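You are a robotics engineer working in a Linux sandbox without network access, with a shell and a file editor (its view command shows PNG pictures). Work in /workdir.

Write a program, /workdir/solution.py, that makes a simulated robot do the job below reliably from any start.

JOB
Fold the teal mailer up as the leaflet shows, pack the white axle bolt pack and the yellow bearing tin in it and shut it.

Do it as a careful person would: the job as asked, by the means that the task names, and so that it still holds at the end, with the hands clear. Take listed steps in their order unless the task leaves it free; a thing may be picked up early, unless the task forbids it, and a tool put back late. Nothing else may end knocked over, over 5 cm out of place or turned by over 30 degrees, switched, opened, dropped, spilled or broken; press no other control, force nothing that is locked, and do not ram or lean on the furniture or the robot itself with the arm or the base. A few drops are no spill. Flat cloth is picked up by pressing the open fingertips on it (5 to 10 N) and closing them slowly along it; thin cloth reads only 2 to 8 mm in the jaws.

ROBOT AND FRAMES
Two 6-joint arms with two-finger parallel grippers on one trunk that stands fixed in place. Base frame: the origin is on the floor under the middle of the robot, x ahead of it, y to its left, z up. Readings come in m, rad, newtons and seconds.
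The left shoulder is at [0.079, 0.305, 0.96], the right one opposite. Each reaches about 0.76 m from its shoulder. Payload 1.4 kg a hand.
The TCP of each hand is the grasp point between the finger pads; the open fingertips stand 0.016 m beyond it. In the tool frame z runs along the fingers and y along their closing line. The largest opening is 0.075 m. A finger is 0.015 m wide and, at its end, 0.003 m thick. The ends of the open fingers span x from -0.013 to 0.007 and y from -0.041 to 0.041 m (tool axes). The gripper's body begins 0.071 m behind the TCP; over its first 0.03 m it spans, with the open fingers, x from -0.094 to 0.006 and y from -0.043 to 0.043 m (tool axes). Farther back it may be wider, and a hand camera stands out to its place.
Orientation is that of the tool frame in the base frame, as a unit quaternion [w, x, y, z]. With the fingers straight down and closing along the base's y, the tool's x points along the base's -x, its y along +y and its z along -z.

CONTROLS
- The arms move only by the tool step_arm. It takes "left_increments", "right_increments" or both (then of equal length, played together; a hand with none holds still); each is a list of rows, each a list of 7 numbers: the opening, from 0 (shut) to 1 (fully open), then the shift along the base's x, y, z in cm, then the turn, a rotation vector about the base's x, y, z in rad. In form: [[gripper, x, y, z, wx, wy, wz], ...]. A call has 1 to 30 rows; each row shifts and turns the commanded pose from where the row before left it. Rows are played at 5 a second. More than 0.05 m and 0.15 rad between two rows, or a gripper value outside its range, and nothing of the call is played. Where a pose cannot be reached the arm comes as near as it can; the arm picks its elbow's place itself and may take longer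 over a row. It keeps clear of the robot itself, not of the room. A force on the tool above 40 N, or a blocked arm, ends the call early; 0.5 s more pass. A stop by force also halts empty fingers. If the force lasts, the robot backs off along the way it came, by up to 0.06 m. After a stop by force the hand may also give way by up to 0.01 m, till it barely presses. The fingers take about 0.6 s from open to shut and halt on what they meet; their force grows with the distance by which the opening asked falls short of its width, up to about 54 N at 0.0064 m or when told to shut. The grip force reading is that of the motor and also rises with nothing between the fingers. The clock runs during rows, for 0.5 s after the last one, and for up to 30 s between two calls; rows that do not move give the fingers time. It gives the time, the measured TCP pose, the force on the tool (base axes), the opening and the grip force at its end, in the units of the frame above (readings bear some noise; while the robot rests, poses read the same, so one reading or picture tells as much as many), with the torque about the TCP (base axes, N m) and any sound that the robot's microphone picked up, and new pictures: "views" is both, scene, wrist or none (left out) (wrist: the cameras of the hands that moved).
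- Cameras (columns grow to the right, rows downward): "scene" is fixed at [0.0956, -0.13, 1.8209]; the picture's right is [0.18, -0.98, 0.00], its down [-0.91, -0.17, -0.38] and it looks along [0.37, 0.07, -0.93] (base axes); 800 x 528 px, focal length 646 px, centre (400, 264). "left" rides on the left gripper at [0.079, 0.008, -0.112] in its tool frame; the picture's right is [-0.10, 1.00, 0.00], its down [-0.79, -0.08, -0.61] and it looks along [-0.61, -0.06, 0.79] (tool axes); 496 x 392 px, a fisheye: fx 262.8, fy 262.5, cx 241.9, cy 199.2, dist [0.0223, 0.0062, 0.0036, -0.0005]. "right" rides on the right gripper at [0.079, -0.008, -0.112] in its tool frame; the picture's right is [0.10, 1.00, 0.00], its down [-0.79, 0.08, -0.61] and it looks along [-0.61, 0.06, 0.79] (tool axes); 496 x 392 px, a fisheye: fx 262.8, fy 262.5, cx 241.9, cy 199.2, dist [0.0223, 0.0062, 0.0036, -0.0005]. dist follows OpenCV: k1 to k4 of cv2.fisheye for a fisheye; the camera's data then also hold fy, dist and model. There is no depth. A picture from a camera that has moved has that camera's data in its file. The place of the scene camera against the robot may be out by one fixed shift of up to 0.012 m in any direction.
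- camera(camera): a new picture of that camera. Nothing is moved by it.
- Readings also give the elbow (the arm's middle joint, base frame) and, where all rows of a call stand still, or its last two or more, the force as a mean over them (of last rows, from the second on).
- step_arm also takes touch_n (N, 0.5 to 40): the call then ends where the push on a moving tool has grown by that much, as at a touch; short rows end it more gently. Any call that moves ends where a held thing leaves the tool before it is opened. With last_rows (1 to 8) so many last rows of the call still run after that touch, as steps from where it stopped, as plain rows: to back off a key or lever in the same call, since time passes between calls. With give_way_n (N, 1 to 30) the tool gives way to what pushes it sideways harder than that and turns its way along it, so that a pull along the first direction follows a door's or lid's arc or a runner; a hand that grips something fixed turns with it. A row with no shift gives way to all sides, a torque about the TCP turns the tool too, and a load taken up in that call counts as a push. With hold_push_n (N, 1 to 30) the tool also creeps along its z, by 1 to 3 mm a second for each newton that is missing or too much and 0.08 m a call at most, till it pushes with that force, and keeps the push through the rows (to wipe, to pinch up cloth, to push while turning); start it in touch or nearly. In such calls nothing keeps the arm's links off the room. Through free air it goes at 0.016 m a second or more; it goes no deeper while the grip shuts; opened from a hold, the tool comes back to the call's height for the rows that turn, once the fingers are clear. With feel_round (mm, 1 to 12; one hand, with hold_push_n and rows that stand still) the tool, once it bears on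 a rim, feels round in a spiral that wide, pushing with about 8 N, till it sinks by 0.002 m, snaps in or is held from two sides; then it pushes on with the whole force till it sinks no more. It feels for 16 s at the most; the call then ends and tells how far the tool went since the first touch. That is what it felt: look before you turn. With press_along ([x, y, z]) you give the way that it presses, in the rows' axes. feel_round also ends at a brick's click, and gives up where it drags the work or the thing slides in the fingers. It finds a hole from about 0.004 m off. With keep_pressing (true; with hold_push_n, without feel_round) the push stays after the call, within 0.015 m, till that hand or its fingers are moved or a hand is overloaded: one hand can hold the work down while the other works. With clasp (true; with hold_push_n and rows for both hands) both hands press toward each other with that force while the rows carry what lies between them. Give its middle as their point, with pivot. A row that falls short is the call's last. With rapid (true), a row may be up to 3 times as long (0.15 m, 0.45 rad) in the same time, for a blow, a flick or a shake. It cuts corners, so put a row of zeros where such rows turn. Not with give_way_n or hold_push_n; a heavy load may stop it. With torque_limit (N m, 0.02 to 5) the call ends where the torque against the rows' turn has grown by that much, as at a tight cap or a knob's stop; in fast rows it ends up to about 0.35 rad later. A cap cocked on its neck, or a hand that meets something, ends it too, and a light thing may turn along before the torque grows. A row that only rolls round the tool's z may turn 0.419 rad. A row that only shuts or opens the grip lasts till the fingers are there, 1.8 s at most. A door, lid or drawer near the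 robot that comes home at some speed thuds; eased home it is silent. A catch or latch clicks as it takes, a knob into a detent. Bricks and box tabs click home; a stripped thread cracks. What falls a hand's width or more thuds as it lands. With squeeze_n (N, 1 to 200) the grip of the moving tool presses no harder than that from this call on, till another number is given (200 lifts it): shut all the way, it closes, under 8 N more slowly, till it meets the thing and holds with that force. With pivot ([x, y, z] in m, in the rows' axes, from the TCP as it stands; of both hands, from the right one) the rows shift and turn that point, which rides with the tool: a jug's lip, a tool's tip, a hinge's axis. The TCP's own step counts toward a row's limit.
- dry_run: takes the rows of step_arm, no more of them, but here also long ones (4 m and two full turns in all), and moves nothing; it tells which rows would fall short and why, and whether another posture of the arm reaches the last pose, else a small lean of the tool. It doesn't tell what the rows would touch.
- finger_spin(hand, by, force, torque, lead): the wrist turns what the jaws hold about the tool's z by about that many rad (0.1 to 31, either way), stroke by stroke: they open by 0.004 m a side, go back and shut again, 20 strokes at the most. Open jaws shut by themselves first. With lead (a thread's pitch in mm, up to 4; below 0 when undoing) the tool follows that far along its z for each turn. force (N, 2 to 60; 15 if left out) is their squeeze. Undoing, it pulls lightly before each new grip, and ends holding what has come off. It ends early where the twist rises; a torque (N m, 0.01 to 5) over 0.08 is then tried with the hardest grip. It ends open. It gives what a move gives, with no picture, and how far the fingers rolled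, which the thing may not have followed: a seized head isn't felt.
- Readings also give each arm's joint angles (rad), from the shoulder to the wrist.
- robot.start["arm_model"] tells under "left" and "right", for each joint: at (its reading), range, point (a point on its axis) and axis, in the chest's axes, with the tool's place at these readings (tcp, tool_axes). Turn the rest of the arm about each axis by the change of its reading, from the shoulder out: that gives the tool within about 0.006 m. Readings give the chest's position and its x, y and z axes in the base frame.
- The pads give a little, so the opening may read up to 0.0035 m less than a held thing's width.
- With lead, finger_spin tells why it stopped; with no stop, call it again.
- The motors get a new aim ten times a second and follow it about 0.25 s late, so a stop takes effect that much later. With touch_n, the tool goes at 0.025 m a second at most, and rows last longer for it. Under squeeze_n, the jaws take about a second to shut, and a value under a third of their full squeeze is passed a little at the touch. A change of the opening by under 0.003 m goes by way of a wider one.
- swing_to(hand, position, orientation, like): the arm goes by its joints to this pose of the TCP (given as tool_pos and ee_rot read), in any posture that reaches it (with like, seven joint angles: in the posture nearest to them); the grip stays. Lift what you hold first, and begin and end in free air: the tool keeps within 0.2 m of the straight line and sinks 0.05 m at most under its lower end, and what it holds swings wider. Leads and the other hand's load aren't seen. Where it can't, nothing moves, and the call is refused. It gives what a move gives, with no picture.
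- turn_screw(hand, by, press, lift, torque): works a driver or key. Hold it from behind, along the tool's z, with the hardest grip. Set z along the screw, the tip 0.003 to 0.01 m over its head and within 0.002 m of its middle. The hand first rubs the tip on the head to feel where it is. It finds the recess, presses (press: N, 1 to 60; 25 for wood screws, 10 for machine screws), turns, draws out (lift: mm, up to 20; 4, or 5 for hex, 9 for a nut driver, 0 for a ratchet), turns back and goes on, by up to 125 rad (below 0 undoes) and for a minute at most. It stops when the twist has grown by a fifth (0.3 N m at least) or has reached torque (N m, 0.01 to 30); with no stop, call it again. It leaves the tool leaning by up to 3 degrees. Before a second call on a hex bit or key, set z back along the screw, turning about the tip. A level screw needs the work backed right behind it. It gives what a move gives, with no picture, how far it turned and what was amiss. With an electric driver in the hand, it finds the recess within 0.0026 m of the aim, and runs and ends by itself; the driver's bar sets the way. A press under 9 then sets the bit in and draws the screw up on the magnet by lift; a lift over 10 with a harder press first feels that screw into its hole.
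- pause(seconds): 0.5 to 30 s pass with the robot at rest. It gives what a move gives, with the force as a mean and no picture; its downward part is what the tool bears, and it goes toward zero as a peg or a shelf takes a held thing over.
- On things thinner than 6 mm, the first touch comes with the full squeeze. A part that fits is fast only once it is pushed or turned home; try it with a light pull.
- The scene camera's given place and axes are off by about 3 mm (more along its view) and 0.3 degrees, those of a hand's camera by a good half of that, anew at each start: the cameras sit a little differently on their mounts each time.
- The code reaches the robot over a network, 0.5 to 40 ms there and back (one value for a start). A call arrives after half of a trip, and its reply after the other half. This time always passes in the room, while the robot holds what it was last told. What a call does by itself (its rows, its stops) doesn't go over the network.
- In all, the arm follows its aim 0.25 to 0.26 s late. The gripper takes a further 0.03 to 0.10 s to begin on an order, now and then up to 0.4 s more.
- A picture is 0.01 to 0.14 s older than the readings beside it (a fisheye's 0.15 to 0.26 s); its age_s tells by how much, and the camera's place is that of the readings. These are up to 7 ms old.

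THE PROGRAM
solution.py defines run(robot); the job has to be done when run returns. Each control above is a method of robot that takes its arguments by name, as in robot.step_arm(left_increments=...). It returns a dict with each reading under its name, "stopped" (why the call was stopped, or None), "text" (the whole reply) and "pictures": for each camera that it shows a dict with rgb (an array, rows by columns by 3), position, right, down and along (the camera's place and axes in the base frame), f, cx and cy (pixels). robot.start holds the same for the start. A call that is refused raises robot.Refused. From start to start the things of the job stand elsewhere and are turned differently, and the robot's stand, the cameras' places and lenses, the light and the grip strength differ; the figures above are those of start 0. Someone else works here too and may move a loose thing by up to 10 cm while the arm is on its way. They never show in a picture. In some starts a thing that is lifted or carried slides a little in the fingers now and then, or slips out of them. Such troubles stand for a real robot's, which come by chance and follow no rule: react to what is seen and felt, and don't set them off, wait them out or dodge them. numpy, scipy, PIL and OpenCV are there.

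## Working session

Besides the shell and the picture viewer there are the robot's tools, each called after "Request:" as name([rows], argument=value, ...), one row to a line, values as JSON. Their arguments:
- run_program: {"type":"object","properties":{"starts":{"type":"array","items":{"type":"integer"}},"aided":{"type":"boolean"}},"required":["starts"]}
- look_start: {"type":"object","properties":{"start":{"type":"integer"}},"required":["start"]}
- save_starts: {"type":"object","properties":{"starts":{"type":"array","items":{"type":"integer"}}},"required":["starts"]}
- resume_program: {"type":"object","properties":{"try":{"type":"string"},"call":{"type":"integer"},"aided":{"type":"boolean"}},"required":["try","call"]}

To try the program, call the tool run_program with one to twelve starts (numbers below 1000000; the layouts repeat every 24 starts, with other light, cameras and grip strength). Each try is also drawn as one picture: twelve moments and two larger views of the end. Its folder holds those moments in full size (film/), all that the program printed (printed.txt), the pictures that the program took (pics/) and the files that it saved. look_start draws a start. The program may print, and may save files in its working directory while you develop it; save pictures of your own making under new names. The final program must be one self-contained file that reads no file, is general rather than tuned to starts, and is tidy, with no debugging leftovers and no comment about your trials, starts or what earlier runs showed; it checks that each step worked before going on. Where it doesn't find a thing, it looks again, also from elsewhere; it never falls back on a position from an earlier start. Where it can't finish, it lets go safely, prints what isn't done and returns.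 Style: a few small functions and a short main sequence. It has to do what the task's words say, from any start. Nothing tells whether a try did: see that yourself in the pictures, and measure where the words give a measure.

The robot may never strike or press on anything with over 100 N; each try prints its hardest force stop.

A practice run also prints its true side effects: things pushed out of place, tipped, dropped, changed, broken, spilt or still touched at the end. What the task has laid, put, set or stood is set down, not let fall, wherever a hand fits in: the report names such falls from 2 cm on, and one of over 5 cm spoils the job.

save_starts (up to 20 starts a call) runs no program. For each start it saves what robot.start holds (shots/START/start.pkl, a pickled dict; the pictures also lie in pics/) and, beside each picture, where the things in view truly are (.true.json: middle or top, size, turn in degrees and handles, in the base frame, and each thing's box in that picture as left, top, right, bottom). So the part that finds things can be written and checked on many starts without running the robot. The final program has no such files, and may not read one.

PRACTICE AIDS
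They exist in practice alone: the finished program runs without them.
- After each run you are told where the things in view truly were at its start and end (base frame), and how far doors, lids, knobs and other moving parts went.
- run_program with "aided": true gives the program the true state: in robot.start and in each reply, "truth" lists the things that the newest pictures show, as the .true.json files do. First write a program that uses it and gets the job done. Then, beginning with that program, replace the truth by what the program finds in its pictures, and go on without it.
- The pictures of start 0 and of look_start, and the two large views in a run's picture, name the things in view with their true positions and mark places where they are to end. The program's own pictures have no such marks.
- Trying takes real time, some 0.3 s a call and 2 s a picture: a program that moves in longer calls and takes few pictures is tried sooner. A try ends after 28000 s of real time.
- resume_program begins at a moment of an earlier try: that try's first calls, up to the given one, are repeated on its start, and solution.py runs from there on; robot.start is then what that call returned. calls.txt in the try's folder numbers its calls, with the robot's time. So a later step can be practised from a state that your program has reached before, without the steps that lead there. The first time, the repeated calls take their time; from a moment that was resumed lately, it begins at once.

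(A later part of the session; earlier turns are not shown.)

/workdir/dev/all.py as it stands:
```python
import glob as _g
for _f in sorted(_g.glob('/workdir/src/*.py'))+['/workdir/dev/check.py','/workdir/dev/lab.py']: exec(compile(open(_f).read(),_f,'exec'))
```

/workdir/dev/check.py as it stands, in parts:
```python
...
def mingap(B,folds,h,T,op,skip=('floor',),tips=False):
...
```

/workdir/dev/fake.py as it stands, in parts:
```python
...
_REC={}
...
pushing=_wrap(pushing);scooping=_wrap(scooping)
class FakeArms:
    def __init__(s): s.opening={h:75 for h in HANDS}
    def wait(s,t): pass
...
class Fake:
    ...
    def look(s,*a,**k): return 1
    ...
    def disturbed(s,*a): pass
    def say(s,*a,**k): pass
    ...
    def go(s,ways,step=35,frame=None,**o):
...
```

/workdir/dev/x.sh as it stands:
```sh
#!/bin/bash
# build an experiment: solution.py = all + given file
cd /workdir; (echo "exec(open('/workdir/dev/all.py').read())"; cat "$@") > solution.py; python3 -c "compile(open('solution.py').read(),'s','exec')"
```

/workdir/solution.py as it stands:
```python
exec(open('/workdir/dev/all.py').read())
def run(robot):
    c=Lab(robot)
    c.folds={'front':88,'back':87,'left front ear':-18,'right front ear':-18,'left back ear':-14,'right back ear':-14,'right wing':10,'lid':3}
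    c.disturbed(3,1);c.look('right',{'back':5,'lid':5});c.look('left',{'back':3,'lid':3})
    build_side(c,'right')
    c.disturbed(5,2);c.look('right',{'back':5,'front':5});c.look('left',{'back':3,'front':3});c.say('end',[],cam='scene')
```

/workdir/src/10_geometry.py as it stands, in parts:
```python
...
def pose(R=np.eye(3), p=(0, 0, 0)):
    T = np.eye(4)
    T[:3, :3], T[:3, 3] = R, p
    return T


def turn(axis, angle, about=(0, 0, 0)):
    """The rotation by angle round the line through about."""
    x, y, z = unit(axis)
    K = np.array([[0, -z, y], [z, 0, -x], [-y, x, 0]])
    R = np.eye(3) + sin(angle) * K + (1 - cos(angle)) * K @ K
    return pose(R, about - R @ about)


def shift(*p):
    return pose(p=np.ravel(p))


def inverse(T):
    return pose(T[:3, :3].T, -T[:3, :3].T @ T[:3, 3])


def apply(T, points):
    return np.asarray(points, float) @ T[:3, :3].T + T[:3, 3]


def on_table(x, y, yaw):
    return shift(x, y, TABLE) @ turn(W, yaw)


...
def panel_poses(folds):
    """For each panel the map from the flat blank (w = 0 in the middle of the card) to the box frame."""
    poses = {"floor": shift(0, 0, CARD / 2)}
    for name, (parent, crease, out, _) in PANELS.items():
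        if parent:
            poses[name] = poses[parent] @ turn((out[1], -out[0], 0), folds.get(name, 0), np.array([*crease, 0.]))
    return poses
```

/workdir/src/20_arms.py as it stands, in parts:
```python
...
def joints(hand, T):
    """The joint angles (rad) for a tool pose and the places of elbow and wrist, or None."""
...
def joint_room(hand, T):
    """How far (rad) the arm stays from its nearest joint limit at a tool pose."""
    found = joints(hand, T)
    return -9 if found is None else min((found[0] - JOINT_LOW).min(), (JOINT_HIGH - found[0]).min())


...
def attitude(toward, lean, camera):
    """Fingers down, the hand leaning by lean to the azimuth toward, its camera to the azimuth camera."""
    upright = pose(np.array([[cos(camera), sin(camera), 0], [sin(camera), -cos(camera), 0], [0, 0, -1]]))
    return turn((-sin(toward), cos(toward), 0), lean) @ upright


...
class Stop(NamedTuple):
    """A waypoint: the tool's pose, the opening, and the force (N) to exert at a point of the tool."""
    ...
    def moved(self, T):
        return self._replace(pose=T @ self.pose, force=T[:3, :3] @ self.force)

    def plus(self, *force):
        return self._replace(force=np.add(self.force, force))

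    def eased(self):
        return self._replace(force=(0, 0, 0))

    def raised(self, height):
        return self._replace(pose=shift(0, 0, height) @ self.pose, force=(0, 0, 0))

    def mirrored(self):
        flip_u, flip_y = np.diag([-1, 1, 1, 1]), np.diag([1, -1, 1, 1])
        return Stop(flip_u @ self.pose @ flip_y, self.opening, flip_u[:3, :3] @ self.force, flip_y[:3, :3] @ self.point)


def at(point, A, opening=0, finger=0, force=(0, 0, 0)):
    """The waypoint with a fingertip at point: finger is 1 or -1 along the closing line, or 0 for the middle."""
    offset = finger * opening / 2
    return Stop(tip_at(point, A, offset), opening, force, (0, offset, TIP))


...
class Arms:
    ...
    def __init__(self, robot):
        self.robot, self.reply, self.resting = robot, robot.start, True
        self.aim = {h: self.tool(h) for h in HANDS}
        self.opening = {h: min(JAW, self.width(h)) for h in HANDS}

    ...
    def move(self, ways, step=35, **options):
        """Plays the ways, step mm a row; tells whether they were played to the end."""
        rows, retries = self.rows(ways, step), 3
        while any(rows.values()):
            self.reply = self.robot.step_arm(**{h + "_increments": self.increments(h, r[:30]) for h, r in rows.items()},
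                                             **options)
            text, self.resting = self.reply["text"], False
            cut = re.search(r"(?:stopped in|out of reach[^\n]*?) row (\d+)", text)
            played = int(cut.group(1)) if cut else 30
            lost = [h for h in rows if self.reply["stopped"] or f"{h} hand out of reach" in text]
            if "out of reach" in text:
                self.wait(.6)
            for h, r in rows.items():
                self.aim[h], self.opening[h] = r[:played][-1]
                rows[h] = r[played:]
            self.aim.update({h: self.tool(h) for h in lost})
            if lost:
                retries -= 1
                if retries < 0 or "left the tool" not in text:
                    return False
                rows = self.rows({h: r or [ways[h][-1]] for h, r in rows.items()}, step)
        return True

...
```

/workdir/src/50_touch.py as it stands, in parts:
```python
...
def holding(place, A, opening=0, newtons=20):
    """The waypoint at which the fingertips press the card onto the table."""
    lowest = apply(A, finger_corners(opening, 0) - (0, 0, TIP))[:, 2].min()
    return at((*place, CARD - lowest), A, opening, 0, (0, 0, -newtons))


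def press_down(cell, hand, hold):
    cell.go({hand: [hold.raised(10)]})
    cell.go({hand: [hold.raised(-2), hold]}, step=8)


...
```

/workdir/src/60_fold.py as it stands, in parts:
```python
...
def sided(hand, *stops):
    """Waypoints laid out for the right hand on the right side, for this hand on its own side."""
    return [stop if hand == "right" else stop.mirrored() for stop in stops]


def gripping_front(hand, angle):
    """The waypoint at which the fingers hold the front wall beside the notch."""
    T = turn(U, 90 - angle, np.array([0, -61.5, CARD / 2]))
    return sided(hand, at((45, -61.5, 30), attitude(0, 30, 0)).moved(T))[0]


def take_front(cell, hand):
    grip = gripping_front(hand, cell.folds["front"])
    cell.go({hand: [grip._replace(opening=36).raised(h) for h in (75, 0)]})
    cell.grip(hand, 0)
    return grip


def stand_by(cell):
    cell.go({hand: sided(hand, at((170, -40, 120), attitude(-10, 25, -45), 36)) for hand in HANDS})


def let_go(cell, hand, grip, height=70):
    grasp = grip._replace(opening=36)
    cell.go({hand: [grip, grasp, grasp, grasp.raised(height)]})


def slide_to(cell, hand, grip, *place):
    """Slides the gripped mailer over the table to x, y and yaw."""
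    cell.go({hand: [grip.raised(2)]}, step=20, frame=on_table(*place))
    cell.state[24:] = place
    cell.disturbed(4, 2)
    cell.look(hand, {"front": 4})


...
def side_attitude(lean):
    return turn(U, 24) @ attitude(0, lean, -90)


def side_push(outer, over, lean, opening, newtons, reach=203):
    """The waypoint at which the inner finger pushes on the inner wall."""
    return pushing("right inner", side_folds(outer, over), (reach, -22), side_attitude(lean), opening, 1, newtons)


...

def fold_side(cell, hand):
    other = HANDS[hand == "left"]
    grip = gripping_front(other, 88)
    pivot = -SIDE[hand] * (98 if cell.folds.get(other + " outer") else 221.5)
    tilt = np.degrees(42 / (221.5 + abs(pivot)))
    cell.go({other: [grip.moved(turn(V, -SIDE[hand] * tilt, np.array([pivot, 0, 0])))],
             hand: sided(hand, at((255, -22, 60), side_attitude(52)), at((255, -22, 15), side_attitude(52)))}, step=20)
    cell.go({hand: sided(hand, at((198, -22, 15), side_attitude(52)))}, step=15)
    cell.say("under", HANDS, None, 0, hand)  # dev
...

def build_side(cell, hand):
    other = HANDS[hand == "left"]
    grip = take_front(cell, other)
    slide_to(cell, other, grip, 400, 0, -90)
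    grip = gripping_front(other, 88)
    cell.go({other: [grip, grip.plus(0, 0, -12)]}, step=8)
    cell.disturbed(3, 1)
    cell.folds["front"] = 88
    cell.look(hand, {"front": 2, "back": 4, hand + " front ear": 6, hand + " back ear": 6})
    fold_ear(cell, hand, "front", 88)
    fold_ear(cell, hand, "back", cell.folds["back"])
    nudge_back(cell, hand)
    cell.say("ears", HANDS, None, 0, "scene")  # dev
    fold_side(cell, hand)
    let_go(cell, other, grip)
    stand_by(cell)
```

```bash
cd /workdir
python3 - <<'E'
s=open('src/60_fold.py').read()
a=s.index('def fold_side');b=s.index('def build_side')
s=s[:a]+'''def seat_tabs(cell, hand):
    """Pinches the double wall and rocks the hand inward, which draws the inner wall down until its tabs click."""
    before = cell.arms.clicks
    for lean, push in ((-8, 0), (-16, 5), (4, 0), (-20, 8), (4, 0), (-24, 12)):
        cell.go({hand: sided(hand, *[at((94, -22, 22), side_attitude(lean), 0, 0, (0, 0, -push))] * 4)}, step=8)
        cell.say(f"seat {lean}", [hand], [hand + n for n in (" outer", " top", " inner")], SIDE[hand], hand)  # dev
        if cell.arms.clicks >= before + 2:
            break
    grasp = at((94, -22, 22), side_attitude(0))
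    cell.go({hand: sided(hand, grasp, *[grasp._replace(opening=34).raised(h) for h in (0, 0, 90)])})
    return cell.arms.clicks > before


def fold_side(cell, hand):
    other = HANDS[hand == "left"]
    grip = gripping_front(other, 88)
    pivot = -SIDE[hand] * (98 if cell.folds.get(other + " outer") else 221.5)
    tilt = np.degrees(42 / (221.5 + abs(pivot)))
    cell.go({other: [grip.moved(turn(V, -SIDE[hand] * tilt, np.array([pivot, 0, 0])))],
             hand: sided(hand, at((255, -22, 60), side_attitude(52)), at((255, -22, 16), side_attitude(52)))}, step=20)
    cell.go({hand: sided(hand, at((188, -22, 16), side_attitude(52)))}, step=15)
    cell.say("under", HANDS, None, 0, hand)  # dev
    cell.go({other: [grip, grip.plus(0, 0, -12)]}, step=8)
    names = [hand + n for n in (" outer", " top", " inner", " front ear", " back ear")] + ["back", "front"]  # dev
    cell.say("down", HANDS, names, 0, hand)  # dev
    cell.go({hand: sided(hand, *[side_push(*stage) for stage in (
        (22, 15, 52, 0, 1), (48, 18, 52, 0, 1.5), (72, 18, 52, 0, 1.8), (90, 25, 52, 30, 2.5), (91, 58, 48, 62, 3.5))])}, step=10)
    cell.say("up", [hand], names, SIDE[hand], hand)  # dev
    cell.go({hand: sided(hand, *map(rolling, (85, 105, 125, 145, 160, 160)))}, step=6)
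    cell.say("rolled", [hand], names, SIDE[hand], hand)  # dev
    seat_tabs(cell, hand)
    cell.folds.update({hand + " outer": 90, hand + " top": 82, hand + " inner": 98})
    cell.say("free", [hand], names, SIDE[hand], hand)  # dev


'''+s[b:]
open('src/60_fold.py','w').write(s)
s=open('src/20_arms.py').read()
s=s.replace("self.robot, self.reply, self.resting = robot, robot.start, True","self.robot, self.reply, self.resting, self.clicks = robot, robot.start, True, 0")
s=s.replace("""            cut = re.search(""","""            self.clicks += text.count("click")
            cut = re.search(""")
open('src/20_arms.py','w').write(s)
E
cat > dev/e16.py <<'E'
def run(robot):
    c=Lab(robot)
    c.folds.update({'right top':82,'right inner':98})
    build_side(c,'left')
    c.disturbed(5,2);c.look('right',{'back':5,'front':5});c.look('left',{'back':3,'front':3});c.say('end',[],cam='scene')
E
sed -i 's/def __init__(s): s.opening={h:75 for h in HANDS}/def __init__(s): s.opening={h:75 for h in HANDS};s.clicks=0/' dev/fake.py; dev/x.sh dev/e16.py
```

```text
(no output)
```

Request:
resume_program(try="041_start4", call=190, aided=true)

```text
refused: call: 1 to 188 in that try
```

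```bash
cd /workdir; tail -8 runs/041_start4/calls.txt | cut -c1-150; head -3 runs/041_start4/calls.txt | cut -c1-150
```

```text
181 285.0 s step_arm
182 285.0 s camera
183 287.2 s step_arm
184 289.1 s step_arm
185 290.2 s pause
186 290.2 s camera
187 290.4 s camera
188 290.6 s camera
1 0.1 s camera
2 1.8 s step_arm
3 2.9 s pause
```

Request:
resume_program(try="041_start4", call=188, aided=true)

```text
start 4: the program ran to its end; ended at 382 s after 46 calls; force stops 0; side effects: none; picture: runs/042_start4/film.png
truly, at the start (base frame, m): teal mailer middle [0.408, -0.007, 0.741], turned -87.0 degrees; white axle bolt pack middle [0.44, -0.298, 0.751], turned -17.0 degrees; teal mailer inside top [0.412, -0.006, 0.743], turned -87.0 degrees; yellow bearing tin middle [0.468, 0.393, 0.75], turned 156.0 degrees; teal mailer right front ear middle [0.325, -0.133, 0.741], turned to -0.0 degrees (shut 90.0, open 0.0); teal mailer left inner wall middle [0.398, 0.186, 0.741], turned to 0.0 degrees (shut 90.0, open 0.0); teal mailer front wall middle [0.318, -0.011, 0.741], turned to 0.0 degrees (shut 90.0, open 0.0); teal mailer left wall top middle [0.4, 0.154, 0.741], turned to 0.0 degrees (shut 90.0, open 0.0); teal mailer left front ear middle [0.313, 0.111, 0.741], turned to -0.0 degrees (shut 90.0, open 0.0); teal mailer left outer wall middle [0.402, 0.121, 0.741], turned to 0.0 degrees (shut 90.0, open 0.0); teal mailer right outer wall middle [0.415, -0.134, 0.741], turned to 0.0 degrees (shut 90.0, open 0.0); teal mailer right wall top middle [0.417, -0.167, 0.741], turned to 0.0 degrees (shut 90.0, open 0.0); teal mailer right inner wall middle [0.418, -0.199, 0.741], turned to 0.0 degrees (shut 90.0, open 0.0); teal mailer left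 back ear middle [0.492, 0.12, 0.741], turned to 0.0 degrees (shut 90.0, open 0.0); teal mailer right back ear middle [0.504, -0.124, 0.741], turned to 0.0 degrees (shut 90.0, open 0.0); teal mailer back wall middle [0.499, -0.002, 0.741], turned to -0.0 degrees (shut 90.0, open 0.0)
truly, at the end (base frame, m): teal mailer middle [0.401, 0.0, 0.741], turned -92.0 degrees; white axle bolt pack middle [0.44, -0.298, 0.751], turned -17.0 degrees; teal mailer inside top [0.405, 0.0, 0.743], turned -92.0 degrees; yellow bearing tin middle [0.468, 0.393, 0.75], turned 156.0 degrees; teal mailer right wall top middle [0.398, -0.095, 0.801], turned to 82.3 degrees (shut 90.0, open 0.0); teal mailer right lid wing middle [0.452, -0.11, 0.862], turned to 10.1 degrees (shut 90.0, open 0.0); teal mailer left wall top middle [0.405, 0.095, 0.801], turned to 82.4 degrees (shut 90.0, open 0.0); teal mailer right outer wall middle [0.397, -0.098, 0.771], turned to 89.6 degrees (shut 90.0, open 0.0); teal mailer left lid wing middle [0.464, 0.107, 0.862], turned to -0.7 degrees (shut 90.0, open 0.0); teal mailer right inner wall middle [0.398, -0.091, 0.772], turned to 96.9 degrees (shut 90.0, open 0.0); teal mailer left outer wall middle [0.405, 0.099, 0.771], turned to 89.6 degrees (shut 90.0, open 0.0); teal mailer left inner wall middle [0.405, 0.092, 0.772], turned to 96.8 degrees (shut 90.0, open 0.0); teal mailer front wall middle [0.339, 0.003, 0.771], turned to 88.4 degrees (shut 90.0, open 0.0); teal mailer lid middle [0.46, -0.002, 0.86], turned to 0.5 degrees (shut 90.0, open 0.0); teal mailer tuck flap middle [0.457, -0.002, 0.946], turned to 0.0 degrees (shut 90.0, open 0.0); teal mailer back wall middle [0.462, -0.002, 0.771], turned to 91.2 degrees (shut 90.0, open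 0.0)
truly, parts that move: teal mailer right front ear turns from 90 (shut) to 0 (open) degrees: -0 at the start, -17.7 to 161.6 on the way, 89.5 at the end; teal mailer left inner wall turns from 90 (shut) to 0 (open) degrees: 0 at the start, 0 to 110.8 on the way, 96.8 at the end; teal mailer front wall turns from 90 (shut) to 0 (open) degrees: 0 at the start, 0 to 89.2 on the way, 88.4 at the end; teal mailer left wall top turns from 90 (shut) to 0 (open) degrees: 0 at the start, -0.3 to 98.4 on the way, 82.4 at the end; teal mailer left front ear turns from 90 (shut) to 0 (open) degrees: -0 at the start, -17.7 to 156.7 on the way, 89.6 at the end; teal mailer left outer wall turns from 90 (shut) to 0 (open) degrees: 0 at the start, 0 to 90.5 on the way, 89.6 at the end; teal mailer right outer wall turns from 90 (shut) to 0 (open) degrees: 0 at the start, 0 to 90.5 on the way, 89.6 at the end; teal mailer right wall top turns from 90 (shut) to 0 (open) degrees: 0 at the start, 0 to 99.1 on the way, 82.3 at the end
resumed 190
  look1 r 0.64 moved(-3,-0,-0.6) front:89(89)
  look2 l 0.62 moved(0,2,0.0) front:88(89) back:87(86) left front ear:-17(-18) left back ear:-14(-14?)
#202 t318 held: l[-65,-43,22] w0.0g36 F[1,-2,1] D[3.4,-0.9,-0.6] box(-2,-3,-1,t1,z2) front=89 lfe=157
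#204 t320 free: l[-184,-27,72] w0.0g36 F[0,1,2] D[1.4,-0.3,2.0] box(-2,-3,-1,t1,z2) front=89 lfe=93
#208 t341 held: l[-62,45,30] w0.0g36 F[1,2,0] D[4.1,2.6,-1.9] box(-2,-2,-1,t1,z2) back=86 lbe=156
#210 t344 free: l[-186,18,73] w0.0g36 F[-1,0,1] D[1.9,0.3,1.1] box(-2,-2,-1,t1,z2) back=86 lbe=93
#214 t351 ears: l[-200,3,79] w0.0g36 F[-1,-2,2] D[2.2,0.7,-1.0] r[44,-62,29] w2.2g52 F[-3,1,-18] D[-1.3,1.3,-14.8] box(-3,-2,-1) rfe~90 front=88 lfe=93 ro=90 rt=82 ri=97 lbe=91 rbe=90 back=91 rw~10
#217 t356 under: l[-202,-16,11] w0.0g36 F[4,-1,1] D[6.3,-1.6,2.7] r[50,-61,35] w2.1g52 F[0,-1,-2] D[0.4,-0.4,1.3] box(3,-1,-1,t6,z11) rfe~90 front=88 lfe=93 ro=90 rt=82 ri=97 lbe=91 rbe~90 back=91 rw=10
#219 t358 down: l[-198,-17,11] w0.0g36 F[3,-2,0] D[3.1,-2.5,3.4] r[48,-62,29] w2.2g52 F[-6,4,-19] D[-3.9,1.6,-17.0] box(3,-2,-1) lo=11 lt=7 li=6 lfe=93 lbe=91 back=91 front=88
#221 t363 up: l[-62,-26,92] w62.3g1 F[0,2,-6] D[4.7,1.8,-4.8] box(3,-1,-1) lo=90 lt=35 li=13 lfe=93 lbe=91 back=91 front=88
#224 t370 rolled: l[-74,-22,27] w24.8g3 F[1,2,-2] D[3.3,3.5,-7.0] box(3,-1,-1) lo=89 lt=98 li=62 lfe=90 lbe=90 back=91 front=88
#226 t372 seat -8: l[-85,-23,28] w10.6g49 F[5,4,-4] D[3.2,4.4,-8.2] box(3,-1,-1) lo=90 lt=69 li=111
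  | heard: click, click
#228 t374 seat -16: l[-85,-24,25] w14.5g52 F[10,3,-10] D[5.3,4.9,-15.3] box(3,-1,-1) lo=90 lt=85 li=96
#230 t376 free: l[-82,-26,109] w33.5g0 F[0,0,1] D[3.0,3.3,-2.4] box(3,-1,-1) lo=90 lt=82 li=97 lfe=90 lbe=90 back=91 front=88
  look3 r 0.81 moved(4,3,-1.2) back:87(91?) front:89(88)
  look4 l 0.82 moved(1,0,0.1) back:87(91?) front:89(88)
#236 t381 end: box(-2,-4,-0) rfe~90 li=97 front=88 lt=82 lfe~90 lo=90 ro=90 rt=82 ri=97 lbe~90 rbe~90 back=91 rw=10
```

```bash
cd /workdir; tail -3 runs/042_start4/calls.txt; ls runs/042_start4/pics | tail -6; python3 - <<'E'
import cv2,glob,numpy as np
f=sorted(glob.glob('/workdir/runs/042_start4/pics/*.png'))[-3:]
a=[cv2.imread(x) for x in f]
s=a[2][230:430,250:520]; s=cv2.resize(s,(529,392),interpolation=cv2.INTER_CUBIC)
cv2.imwrite('/tmp/m.png',np.hstack([a[0],a[1],s]))
E
```

```text
232 381.2 s camera
233 381.4 s camera
234 381.5 s camera
271_right.json
271_right.png
272_left.json
272_left.png
273_scene.json
273_scene.png
```

View /tmp/m.png

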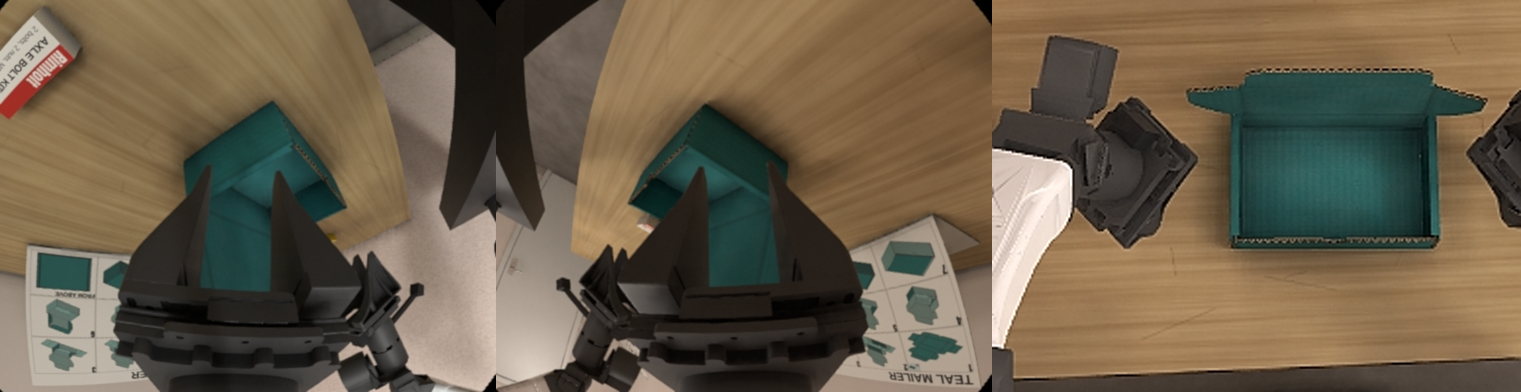

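```bash
cd /workdir
cat > src/70_shut.py <<'E'


# ---------------------------------------------------------------- shutting

UPRIGHT = {"back": 90}


def turning(panel, grip, angle, lid=0):
    """The waypoint at which a grip on a panel of the upright lid has folded that panel by angle."""
    folded = panel_poses({**UPRIGHT, "lid": lid, panel: angle})[panel]
    return grip.moved(folded @ inverse(panel_poses(UPRIGHT)[panel]))


def withdrawn(stop, distance, opening):
    return Stop(stop.pose @ shift(0, 0, -distance), opening)


def fold_wing(cell, hand):
    """Pinches a wing and turns it well past square, from where it springs back to square."""
    grip = at((112, 61.5, 136), attitude(0, 60, 0))
    arc = [turning("right wing", grip, a) for a in range(0, 151, 15)]
    cell.go({hand: sided(hand, withdrawn(grip, 60, 50), withdrawn(grip, 0, 50))})
    cell.grip(hand, 0)
    names = [hand + " wing", "lid", "back", "tuck"]  # dev
    cell.say("pinched", [hand], names, 0, hand)  # dev
    cell.go({hand: sided(hand, *arc)}, step=18)
    cell.arms.wait(10)
    cell.say("turned", HANDS, names, 0, hand)  # dev
    cell.go({hand: sided(hand, *arc[:5:-1], *[withdrawn(arc[6], d, 30) for d in (0, 0, 60)])}, step=20)
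    cell.folds[hand + " wing"] = 90
    cell.say("free", [hand], names, 0, hand)  # dev


def crease_tuck(cell):
    """Bends the tuck flap only so far that it keeps the spring which will hold the lid shut."""
    grip = at((15, 61.5, 204), attitude(0, 15, 0))
    arc = [turning("tuck", grip, a, -a / 8) for a in range(0, 106, 15)]
    cell.go({"right": [withdrawn(grip, 55, 50).moved(shift(120, -20, 0)), withdrawn(grip, 55, 50), withdrawn(grip, 0, 50)]})
    cell.grip("right", 0)
    cell.go({"right": arc}, step=18)
    cell.arms.wait(6)
    cell.say("turned", HANDS, ["tuck", "lid", "back"], 0, "right")  # dev
    loose = turning("tuck", grip, 60)
    cell.go({"right": [loose] + [withdrawn(loose, d, 30) for d in (0, 0, 50)]}, step=20)
    cell.folds["tuck"] = 60
    cell.say("free", HANDS, ["tuck", "lid", "back"], 0, "right")  # dev


def steering(lid, tuck, lean, newtons, gap=0):
    """The waypoint at which a fingertip on the tuck flap holds lid and flap at these angles."""
    return pushing("tuck", {**UPRIGHT, "lid": lid, "tuck": tuck}, (-12, 268), attitude(-90, lean, -90), 0, 0, newtons, gap)


STEERING = ((0, 62, 0, .5), (8, 76, 5, 2.5), (20, 88, 20, 4.5), (35, 100, 38, 6), (50, 110, 52, 7), (62, 113, 62, 7.5),
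            (70, 112, 66, 7.5), (76, 106, 66, 6))
WALL_HOLD = holding((-94, -12), attitude(180, 50, 180), 66, 17).moved(shift(4, 0, 59))


def tuck_in(cell):
    names = ["tuck", "lid", "back", "front", "left wing", "right wing"]  # dev
    cell.go({"right": [steering(0, 62, 0, 0, 50), steering(0, 62, 0, 0, 12)]})
    for stage in STEERING:
        stop = steering(*stage)
        cell.go({"right": [stop], "left": [WALL_HOLD.plus(0, -.7 * max(0, stop.force[1]), 0)]}, step=8)
        cell.say(f"{stage[:2]} {apply(stop.pose, (0, 0, TIP)).round()}", HANDS, names, 0, "right")  # dev
    cell.go({"right": [stop.eased(), withdrawn(stop, 20, 0)], "left": [WALL_HOLD]}, step=8)
    cell.folds.update(lid=76, tuck=100)
    cell.say("in", HANDS, names, 0, "right")  # dev


def press_lid(cell):
    names = ["tuck", "lid", "back", "front", "left wing", "right wing"]  # dev
    A = attitude(-90, 20, -90)
    cell.go({"right": [at((0, -75, 120), A), at((0, -35, 110), A)], "left": [WALL_HOLD.raised(-2), WALL_HOLD.raised(0).moved(shift(-40, 0, 40))]}, step=15)
    cell.say("over", HANDS, names, 0, "right")  # dev
    cell.go({"right": [at((0, -38, 61), A), at((0, -38, 61), A, force=(0, 0, -6))]}, step=6)
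    cell.say("down", HANDS, names, 0, "right")  # dev
    cell.arms.wait(15)
    cell.go({"right": [at((0, -38, 61), A), at((0, -38, 130), A)]}, step=10)
    cell.folds.update(lid=90, tuck=90)
    cell.say("shut", HANDS, names, 0, "right")  # dev


def shut(cell, place=(430, 0, -70)):
    for hand, other in (HANDS[::-1], HANDS):
        grip = take_front(cell, other)
        if hand == "left":
            slide_to(cell, other, grip, *place)
        cell.go({other: [grip, grip.plus(0, 0, -10)]}, step=8)
        fold_wing(cell, hand)
        let_go(cell, other, grip)
        stand_by(cell)
    cell.disturbed(3, 1)
    cell.look("right", {"back": 3, "lid": 3})
    cell.go({"left": [WALL_HOLD.raised(40).moved(shift(-20, 0, 0))]})
    cell.look("left", {"back": 3, "lid": 3})
    press_down(cell, "left", WALL_HOLD)
    crease_tuck(cell)
    tuck_in(cell)
    press_lid(cell)
    stand_by(cell)
E
cat > dev/t.py <<'E'
exec(open('/workdir/dev/all.py').read());exec(open('/workdir/dev/fake.py').read())
TRAY={'front':88,'back':90,**{f'{s} {n}':v for s in SIDE for n,v in (('front ear',90),('back ear',90),('outer',90),('top',82),('inner',98))}}
_t=turning
def turning(panel,grip,angle,lid=0):
    st=_t(panel,grip,angle,lid);f={panel:angle,'lid':lid};_REC[st.pose.round(3).tobytes()]=f;_REC[st.mirrored().pose.round(3).tobytes()]={n.replace('right','left'):v for n,v in f.items()};return st
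if __name__=='__main__':
    c=Fake(400,0,-90,quiet=True,folds=TRAY)
    stand_by(c)
    shut(c,eval(sys.argv[1]))
E
python3 dev/t.py 430,0,-80
```

```text
fold_wing:26 (17) [r room -27 @10] [r tuck -0 @10body] [hands 1 @10]
fold_wing:29 (25) [r room -27 @0] [r tuck -0 @0body] [hands 1 @0]
fold_wing:26 (48) [l room -900 @10] [l tuck -0 @10body] [hands 1 @10]
fold_wing:29 (56) [l room -900 @0] [l tuck -0 @0body] [hands 1 @0]
shut:97 (65) [l left wing 2 @1f+1]
crease_tuck:38 (68) [r room -900 @0] [l left wing 2 @2f+1]
crease_tuck:40 (76) [r room -900 @0] [l left wing 2 @0f+1]
crease_tuck:44 (80) [l tuck 6 @0f+4] [l left wing 2 @0f+1]
tuck_in:61 (82) [r room -900 @0] [l tuck 5 @0f+4] [l left wing 2 @0f+1]
tuck_in:64 (83) [r room -900 @0] [l tuck 5 @0f+4] [l left wing 2 @0f+1]
tuck_in:64 (84) [r room -900 @0]
tuck_in:64 (85) [l lid 3 @0f+4]
tuck_in:64 (86) [l lid 3 @0f+2]
tuck_in:64 (87) [l lid 1 @0f+1]
press_lid:76 (96) [r lid -1 @0f-1] [r tuck -0 @0f-2]
press_lid:79 (98) [r lid -1 @0f-1] [r tuck -0 @0f-2]
```

```bash
cd /workdir; cat > /tmp/s4.py <<'E'
__name__='x';exec(open('/workdir/dev/t.py').read())
import itertools
print('tuck clearance')
for le in (50,60,70,80,90):
  for r in (108,116):
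    grip=at((r,61.5,136),attitude(0,le,0));o=[]
    for a in (120,135,150):
        T=turning('right wing',grip,a).pose;f={**TRAY,'right wing':a}
        g=mingap(on_table(400,0,-90),f,'right',on_table(400,0,-90)@T,3,skip=[n for n in PANELS if n not in('tuck','lid','right top','front','left top')]);o.append(f'{g[0]:.0f}{g[1]}')
    print(le,r,o)
R=[]
for le,x,y,yaw in itertools.product((60,70,80),(380,410,440),(-120,-80,-40,0),(-110,-95,-80,-65,-50,-35,-20)):
    B=on_table(x,y,yaw);grip=at((112,61.5,136),attitude(0,le,0))
    rs=[joint_room('right',B@s.pose) for s in [withdrawn(grip,55,0)]+[turning('right wing',grip,a) for a in (0,40,80,120,145)]]
    h=joint_room('left',B@gripping_front('left',88).pose);h2=joint_room('left',B@gripping_front('left',88).raised(75).pose)
    R.append((round(min(*rs,h,h2),2),le,x,y,yaw,np.round(rs,2).tolist(),round(h,2)))
for r in sorted(R)[::-1][:12]: print(r)
E
python3 /tmp/s4.py
```

```text
tuck clearance
50 108 ['11tuck', '-0tuck', '-1tuck']
50 116 ['18tuck', '5tuck', '-1tuck']
60 108 ['18lid', '11tuck', '-1tuck']
60 116 ['25lid', '15tuck', '-1tuck']
70 108 ['22lid', '15lid', '-0tuck']
70 116 ['28front', '21lid', '1tuck']
80 108 ['2front', '1front', '2tuck']
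80 116 ['5front', '-0front', '3left top']
90 108 ['-1front', '-1front', '9tuck']
90 116 ['-1front', '-1front', '13left top']
(np.float64(0.24), 60, 440, -80, -95, [0.26, 0.49, 0.72, 0.59, 0.58, 0.24], np.float64(1.14))
(np.float64(0.18), 60, 380, 0, -80, [0.18, 0.45, 0.75, 0.59, 0.6, 0.31], np.float64(0.78))
(np.float64(0.16), 60, 410, -80, -95, [0.26, 0.49, 0.59, 0.48, 0.55, 0.16], np.float64(1.16))
(np.float64(0.08), 60, 410, -120, -95, [0.08, 0.3, 0.62, 0.42, 0.6, 0.31], np.float64(1.18))
(np.float64(0.08), 60, 380, -80, -95, [0.23, 0.49, 0.48, 0.38, 0.53, 0.08], np.float64(1.09))
(np.float64(0.06), 60, 440, -120, -95, [0.06, 0.33, 0.74, 0.53, 0.62, 0.39], np.float64(1.12))
(np.float64(0.06), 60, 410, 0, -80, [0.06, 0.38, 0.86, 0.69, 0.63, 0.35], np.float64(0.89))
(np.float64(0.04), 60, 380, -120, -95, [0.04, 0.27, 0.5, 0.32, 0.57, 0.22], np.float64(1.2))
(np.float64(0.03), 70, 440, -80, -95, [0.05, 0.32, 0.58, 0.44, 0.41, 0.03], np.float64(1.14))
(np.float64(0.02), 60, 410, -40, -95, [0.46, 0.5, 0.6, 0.56, 0.52, 0.02], np.float64(1.08))
(np.float64(0.01), 60, 380, -40, -80, [0.01, 0.27, 0.74, 0.51, 0.64, 0.43], np.float64(0.91))
(np.float64(0.0), 60, 440, -40, -95, [0.46, 0.5, 0.72, 0.66, 0.54, 0.0], np.float64(1.1))
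```

```bash
cd /workdir; cat > /tmp/s5.py <<'E'
__name__='x';exec(open('/workdir/dev/t.py').read())
import itertools
def best(name,variants,hold,xs=(380,400,420,440,470),ys=(-90,-60,-30,0,30,60),yaws=(-120,-110,-100,-90,-80,-70,-60,-50),n=7):
    R=[]
    for (k,stops),x,y,yaw in itertools.product(variants.items(),xs,ys,yaws):
        B=on_table(x,y,yaw);rs=[joint_room('right',B@s.pose) for s in stops];h=min(joint_room('left',B@s.pose) for s in hold)
        R.append((round(float(min(*rs,h)),2),k,x,y,yaw,np.round(rs,2).tolist(),round(float(h),2)))
    print(name);[print('  ',r) for r in sorted(R)[::-1][:n]]
g=gripping_front('left',88);H=[g,g.raised(75)]
V_={}
for le in (55,65):
    grip=at((112,61.5,130),attitude(0,le,0));V_[le]=[withdrawn(grip,50,0),grip,turning('right wing',grip,100),at((51,61,130),attitude(0,le,0))]
best('wing',V_,H)
V_={}
for le in (30,45):
    grip=at((35,61.5,204),attitude(0,le,0));V_[le]=[withdrawn(grip,50,0),grip,turning('tuck',grip,50,-6),turning('tuck',grip,105,-13)]
best('tuck',V_,H)
V_={}
for l0,l1 in itertools.product((0,15),(55,66)):
    V_[l0,l1]=[steering(0,62,l0,0,30),steering(35,100,38,0),steering(76,106,l1,0)]
best('steer',V_,[WALL_HOLD,WALL_HOLD.raised(40)],n=12)
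E
python3 /tmp/s5.py
```

```text
wing
   (0.67, 55, 440, 60, -100, [0.67, 0.71, 0.67, 0.78], 0.73)
   (0.66, 55, 470, 60, -100, [0.66, 0.7, 0.7, 0.77], 0.69)
   (0.66, 55, 420, 60, -100, [0.67, 0.72, 0.66, 0.79], 0.75)
   (0.64, 55, 440, -30, -110, [0.64, 0.69, 0.65, 0.78], 0.7)
   (0.64, 55, 420, 30, -100, [0.64, 0.68, 0.68, 0.75], 0.84)
   (0.64, 55, 420, -30, -110, [0.64, 0.7, 0.64, 0.78], 0.75)
   (0.64, 55, 400, 60, -100, [0.68, 0.73, 0.64, 0.81], 0.78)
tuck
   (0.22, 30, 470, 60, -120, [0.36, 0.49, 1.05, 0.22], 0.22)
   (0.16, 30, 440, 60, -120, [0.47, 0.6, 1.02, 0.16], 0.25)
   (0.15, 30, 470, 30, -120, [0.4, 0.54, 1.09, 0.15], 0.3)
   (0.12, 45, 470, 60, -120, [0.92, 1.02, 1.14, 0.12], 0.22)
   (0.12, 30, 470, 30, -110, [0.2, 0.37, 1.2, 0.12], 0.53)
   (0.12, 30, 440, 60, -110, [0.33, 0.47, 1.18, 0.12], 0.48)
   (0.12, 30, 420, 60, -120, [0.52, 0.66, 0.99, 0.12], 0.27)
steer
   (0.27, (15, 55), 380, -90, -80, [0.27, 0.82, 0.32], 0.78)
   (0.25, (15, 66), 380, -90, -90, [0.25, 0.9, 0.37], 0.82)
   (0.25, (15, 55), 380, -90, -90, [0.25, 0.9, 0.47], 0.82)
   (0.23, (15, 66), 380, -90, -100, [0.23, 0.99, 0.45], 0.73)
   (0.23, (15, 55), 400, -90, -70, [0.23, 0.82, 0.27], 0.74)
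   (0.23, (15, 55), 380, -60, -60, [0.23, 0.8, 0.24], 0.52)
   (0.23, (15, 55), 380, -90, -100, [0.23, 0.99, 0.65], 0.73)
   (0.22, (15, 55), 400, -90, -50, [0.25, 0.78, 0.22], 0.65)
   (0.22, (15, 55), 400, -90, -60, [0.24, 0.79, 0.22], 0.67)
   (0.22, (15, 55), 380, -60, -50, [0.24, 0.78, 0.22], 0.5)
   (0.22, (15, 55), 380, -60, -70, [0.22, 0.84, 0.32], 0.59)
   (0.22, (15, 55), 380, -90, -70, [0.28, 0.76, 0.22], 0.67)
```

```bash
cd /workdir; cat > /tmp/s6.py <<'E'
s=open('/tmp/s5.py').read();exec(s[:s.index('V_={}')])
np.set_printoptions(precision=2,suppress=True)
for le in (0,15,30):
  grip=at((35,61.5,204),attitude(0,le,0));print(le,[joints('right',on_table(400,-60,-90)@turning('tuck',grip,a,-a/8).pose)[0] for a in (50,80,105)])
V_={}
for le,f in itertools.product((0,10,20,30),(0,12)):
    grip=at((35,61.5,204),attitude(0,le,0)).moved(turn(U,f,np.array([0,61.5,180])));V_[le,f]=[withdrawn(grip,40,0),grip,turning('tuck',grip,50,-6),turning('tuck',grip,100-f,-18)]
best('tuck',V_,H,n=12,xs=(380,400,430,470))
V_={}
for l0,l1 in itertools.product((25,35),(55,62)):
    V_[l0,l1]=[steering(0,62,l0,0,25),steering(35,100,42,0),steering(76,106,l1,0)]
best('steer',V_,[WALL_HOLD,WALL_HOLD.raised(40)],n=12)
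E
python3 /tmp/s6.py
```

```text
0 [array([ 0.74,  0.27,  1.89,  0.37,  2.06, -0.99]), array([ 0.83,  0.32,  2.32, -0.58,  2.34, -1.21]), array([ 0.84,  0.76,  2.39, -1.62,  2.41, -1.61])]
15 [array([ 0.64,  0.12,  2.09,  0.15,  1.77, -1.11]), array([ 0.73,  0.22,  2.51, -0.79,  2.  , -1.32]), array([ 0.75,  0.72,  2.55, -1.74,  2.05, -1.6 ])]
30 [array([ 0.51,  0.03,  2.23, -0.01,  1.43, -1.21]), array([ 0.58,  0.18,  2.62, -0.92,  1.6 , -1.38]), array([ 0.6 ,  0.71,  2.65, -1.82,  1.64, -1.59])]
tuck
   (0.5, (20, 12), 430, -30, -120, [0.5, 0.63, 0.79, 0.51], 0.5)
   (0.5, (20, 12), 380, 30, -110, [0.5, 0.62, 0.79, 0.51], 0.65)
   (0.47, (30, 12), 470, 60, -100, [0.47, 0.56, 0.98, 0.47], 0.69)
   (0.47, (20, 12), 400, 30, -110, [0.47, 0.59, 0.82, 0.52], 0.62)
   (0.47, (20, 12), 400, -30, -120, [0.54, 0.67, 0.74, 0.47], 0.54)
   (0.46, (30, 12), 430, 60, -110, [0.67, 0.76, 0.99, 0.46], 0.49)
   (0.46, (20, 12), 380, 60, -110, [0.46, 0.58, 0.76, 0.5], 0.56)
   (0.45, (30, 12), 470, 60, -110, [0.58, 0.66, 1.05, 0.52], 0.45)
   (0.45, (30, 12), 470, 30, -110, [0.61, 0.7, 1.08, 0.45], 0.53)
   (0.45, (20, 12), 430, 0, -110, [0.45, 0.57, 0.9, 0.47], 0.66)
   (0.44, (20, 12), 400, 0, -110, [0.5, 0.63, 0.86, 0.44], 0.71)
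   (0.44, (20, 12), 380, 60, -100, [0.44, 0.55, 0.92, 0.47], 0.78)
steer
   (0.68, (35, 55), 440, -60, -90, [0.68, 1.05, 0.7], 0.76)
   (0.68, (35, 55), 420, -90, -100, [0.68, 0.96, 0.71], 0.71)
   (0.68, (35, 55), 400, -90, -100, [0.69, 0.94, 0.68], 0.72)
   (0.67, (35, 55), 470, -90, -90, [0.69, 1.09, 0.67], 0.77)
   (0.67, (35, 55), 440, 0, -70, [0.67, 1.13, 0.67], 0.73)
   (0.67, (35, 55), 440, -30, -80, [0.68, 1.1, 0.67], 0.83)
   (0.67, (35, 55), 400, 0, -80, [0.67, 1.07, 0.7], 0.73)
   (0.67, (35, 55), 380, -30, -90, [0.67, 0.96, 0.71], 0.75)
   (0.66, (35, 55), 440, -90, -100, [0.66, 0.98, 0.73], 0.7)
   (0.66, (35, 55), 420, -60, -90, [0.7, 1.03, 0.66], 0.77)
   (0.66, (35, 55), 400, -30, -90, [0.66, 0.98, 0.74], 0.74)
   (0.65, (35, 62), 420, 0, -80, [0.65, 1.09, 0.66], 0.8)
```

```bash
cd /workdir; python3 - <<'E'
s=open('src/70_shut.py').read()
a=s.index('def fold_wing');b=s.index('def steering')
s=s[:a]+'''def curling(angle, gap=0):
    """The waypoint at which one fingertip has folded the wing by angle, the other one backing the lid."""
    T = panel_poses({**UPRIGHT, "right wing": angle})["right wing"]
    tip = apply(T, (124, 192, -CARD / 2 - gap))
    opening = 63 - tip[1] + np.interp(angle, (105, 140), (16, 0))
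    return at(tip, attitude(0, 58, 0), opening, -1, T[:3, 2] * np.interp(angle, (55, 90, 110, 140), (0, 3, 3, 0)))


def fold_wing(cell, hand):
    """Turns a wing halfway in a pinch, then squeezes it toward the lid, from where it springs back to square."""
    grip = at((112, 61.5, 132), attitude(0, 55, 0))
    arc = [turning("right wing", grip, a) for a in range(0, 106, 15)]
    cell.go({hand: sided(hand, withdrawn(grip, 55, 50), withdrawn(grip, 0, 50))})
    cell.grip(hand, 0)
    names = [hand + " wing", "lid", "back", "tuck"]  # dev
    cell.say("pinched", [hand], names, 0, hand)  # dev
    cell.go({hand: sided(hand, *arc, arc[-1], arc[-1], arc[-1])}, step=20)
    cell.say("turned", HANDS, names, 0, hand)  # dev
    entry = curling(50, 12)
    cell.go({hand: sided(hand, *arc[6:3:-1], *[withdrawn(arc[4], d, 30) for d in (0, 0, 50)], withdrawn(entry, 45, entry.opening), entry)}, step=25)
    cell.say("entry", [hand], names, -SIDE[hand], hand)  # dev
    for angles in ((60, 80, 100), (120, 140), (156, 156)):
        cell.go({hand: sided(hand, *map(curling, angles))}, step=8)
        cell.say(f"{angles}", [hand], names, -SIDE[hand], hand)  # dev
    cell.arms.wait(10)
    away = curling(80, 8).eased()
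    cell.go({hand: sided(hand, *[curling(a).eased() for a in (140, 120, 100)], away, withdrawn(away, 70, away.opening))}, step=15)
    cell.folds[hand + " wing"] = 92
    cell.say("free", [hand], names, 0, hand)  # dev


def crease_tuck(cell):
    """Bends the tuck flap only so far that it keeps the spring which will hold the lid shut."""
    grip = at((25, 61.5, 204), attitude(0, 20, 0))
    arc = [turning("tuck", grip, a, -a / 7) for a in range(0, 101, 20)]
    above = withdrawn(grip, 48, 50)
    cell.go({"right": [above.moved(shift(130, -20, -20)), above, withdrawn(grip, 0, 50)]})
    cell.grip("right", 0)
    cell.go({"right": arc}, step=18)
    cell.arms.wait(8)
    cell.say("turned", HANDS, ["tuck", "lid", "back"], 0, "right")  # dev
    loose = turning("tuck", grip, 62, 4)
    cell.go({"right": [loose] + [withdrawn(loose, d, 30) for d in (0, 0, 50)]}, step=20)
    cell.folds["tuck"] = 60
    cell.say("free", HANDS, ["tuck", "lid", "back"], 0, "right")  # dev


'''+s[b:]
s=s.replace("((0, 62, 0, .5), (8, 76, 5, 2.5), (20, 88, 20, 4.5), (35, 100, 38, 6), (50, 110, 52, 7), (62, 113, 62, 7.5),\n            (70, 112, 66, 7.5), (76, 106, 66, 6))","((3, 62, 30, .5), (10, 76, 30, 2.5), (21, 88, 35, 4.5), (35, 100, 42, 6), (50, 110, 52, 7), (62, 113, 60, 7.5),\n            (70, 112, 62, 7.5), (76, 106, 62, 6))")
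s=s.replace("holding((-94, -12), attitude(180, 50, 180), 66, 17).moved(shift(4, 0, 59))","holding((-91.5, -15), attitude(180, 55, 180), 66, 17).moved(shift(0, 0, 59))")
s=s.replace("[steering(0, 62, 0, 0, 50), steering(0, 62, 0, 0, 12)]","[steering(0, 62, 30, 0, 25).moved(shift(0, -50, 0)), steering(0, 62, 30, 0, 20)]")
a=s.index('def shut(')
s=s[:a]+'''def fold_flaps(cell):
    for hand, other in (HANDS, HANDS[::-1]):
        grip = take_front(cell, other)
        slide_to(cell, other, grip, 410, 20 * SIDE[hand], -90 - 15 * SIDE[hand])
        cell.go({other: [grip, grip.plus(0, 0, -10)]}, step=8)
        fold_wing(cell, hand)
        if hand == "right":
            crease_tuck(cell)
            slide_to(cell, other, grip, 415, -10, -83)
        let_go(cell, other, grip)
        stand_by(cell)


def shut(cell):
    cell.disturbed(3, 1)
    cell.look("right", {"back": 3, "lid": 5, "tuck": 6})
    cell.go({"left": [WALL_HOLD.raised(30).moved(shift(-30, 0, 0))]})
    cell.look("left", {"back": 3, "lid": 3})
    press_down(cell, "left", WALL_HOLD)
    cell.say("hold", HANDS, None, 0, "left")  # dev
    tuck_in(cell)
    press_lid(cell)
    stand_by(cell)
'''
open('src/70_shut.py','w').write(s)
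s=open('dev/t.py').read()
s=s.replace("if __name__","""_c=curling
def curling(a,gap=0):
    st=_c(a,gap);_REC[st.pose.round(3).tobytes()]={'right wing':a};_REC[st.mirrored().pose.round(3).tobytes()]={'left wing':a};return st
if __name__""").replace("shut(c,eval(sys.argv[1]))","fold_flaps(c);shut(c)")
open('dev/t.py','w').write(s)
E
python3 dev/t.py; python3 - <<'E'
__name__='x';exec(open('/workdir/dev/t.py').read())
s=curling(100);print(apply(s.pose,[(0,-s.opening/2,TIP),(0,s.opening/2,TIP)]))
E
```

```text
fold_wing:34 (18) [hands 21 @8]
fold_wing:40 (31) [l tuck 5 @1f+4]
fold_wing:40 (33) [l lid 2 @0f+3] [l tuck -1 @0f+3]
fold_wing:44 (38) [l tuck 5 @0f+4]
fold_wing:34 (61) [hands 21 @8]
fold_wing:40 (74) [r tuck 5 @1f-4]
fold_wing:40 (76) [r lid 2 @0f-3] [r tuck -1 @0f-3]
fold_wing:44 (81) [r tuck 5 @0f-4]
crease_tuck:54 (84) [r room -0 @1]
crease_tuck:56 (90) [hands 3 @5]
crease_tuck:60 (94) [hands 2 @0]
slide_to:78 (95) [l front -1 @0f-2] [l left front ear -1 @0f-1] [l left wing 5 @0body] [l left outer -1 @0f-2] [l left top -1 @0f-2] [l left inner -1 @0f+1] [hands -13 @0]
let_go:73 (99) [hands -20 @3]
stand_by:68 (100) [l tuck 6 @0f+4] [hands 1 @0]
tuck_in:77 (106) [r tuck 6 @0f-1] [l left wing 6 @1f+1]
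tuck_in:80 (107) [l left wing 6 @0f+1]
tuck_in:80 (111) [l lid 4 @0f+1]
tuck_in:80 (113) [r lid 8 @0f+1]
tuck_in:80 (114) [r lid 8 @0f-1]
tuck_in:82 (116) [r lid 8 @0f-1]
press_lid:92 (120) [r lid -1 @0f-1] [r tuck -0 @0f-2]
press_lid:95 (122) [r lid -1 @0f-1] [r tuck -0 @0f-2]
[[ 82.05222906  24.80164087 132.        ]
 [ 82.05222906 -29.39671826 132.        ]]
```

```bash
cd /workdir; python3 - <<'E'
s=open('src/70_shut.py').read()
s=s.replace("opening, -1, T[:3, 2]","opening, 1, T[:3, 2]")
s=s.replace("grip = at((25, 61.5, 204), attitude(0, 20, 0))","grip = at((56, 61.5, 203), attitude(0, 26, 0))")
s=s.replace("""    above = withdrawn(grip, 48, 50)
    cell.go({"right": [above.moved(shift(130, -20, -20)), above, withdrawn(grip, 0, 50)]})""","""    around = withdrawn(grip, 0, 56)
    cell.go({"right": [around.moved(shift(90, 0, 0)), around]})""")
s=s.replace("[withdrawn(loose, d, 30) for d in (0, 0, 50)]}","[withdrawn(loose, d, 30) for d in (0, 0, 45)] + [BESIDE]}")
s=s.replace("[names, -SIDE[hand]","[names, SIDE[hand]").replace("names, -SIDE[hand]","names, SIDE[hand]")
open('src/70_shut.py','w').write(s)
s=open('src/60_fold.py').read()
s=s.replace('''def stand_by(cell):
    cell.go({hand: sided(hand, at((170, -40, 120), attitude(-10, 25, -45), 36)) for hand in HANDS})''','''BESIDE = at((170, -40, 120), attitude(-10, 25, -45), 36)


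def stand_by(cell):
    cell.go({hand: sided(hand, BESIDE) for hand in HANDS})''')
open('src/60_fold.py','w').write(s)
E
python3 dev/t.py
```

```text
fold_wing:34 (18) [hands 21 @8]
fold_wing:40 (31) [l tuck -0 @1f+2]
fold_wing:40 (33) [l tuck 0 @0f+3]
fold_wing:44 (38) [l tuck -0 @0f+2]
fold_wing:34 (61) [hands 21 @8]
fold_wing:40 (74) [r tuck -0 @1f-2]
fold_wing:40 (76) [r tuck 0 @0f-3]
fold_wing:44 (81) [r tuck -0 @0f-2]
crease_tuck:56 (89) [r right wing 6 @5f+2] [hands 10 @5]
crease_tuck:60 (94) [hands 14 @0]
slide_to:81 (95) [l front -1 @0f-2] [l left front ear -1 @0f-1] [l left wing 5 @0body] [l left outer -1 @0f-2] [l left top -1 @0f-2] [l left inner -1 @0f+1]
stand_by:71 (100) [l tuck 6 @0f+4]
tuck_in:77 (106) [r tuck 6 @0f-1] [l left wing 6 @1f+1]
tuck_in:80 (107) [l left wing 6 @0f+1]
tuck_in:80 (111) [l lid 4 @0f+1]
tuck_in:80 (113) [r lid 8 @0f+1]
tuck_in:80 (114) [r lid 8 @0f-1]
tuck_in:82 (116) [r lid 8 @0f-1]
press_lid:92 (120) [r lid -1 @0f-1] [r tuck -0 @0f-2]
press_lid:95 (122) [r lid -1 @0f-1] [r tuck -0 @0f-2]
```

```bash
cd /workdir; cat > dev/e17.py <<'E'
def run(robot):
    c=Lab(robot);c.base=234
    c.folds.update({'back':90})
    fold_flaps(c)
    c.say('flaps',[],cam='scene')
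    shut(c)
    c.arms.wait(10);c.say('end',[],cam='scene');c.say('end',[],cam='right')
E
dev/x.sh dev/e17.py
```

```text
(no output)
```

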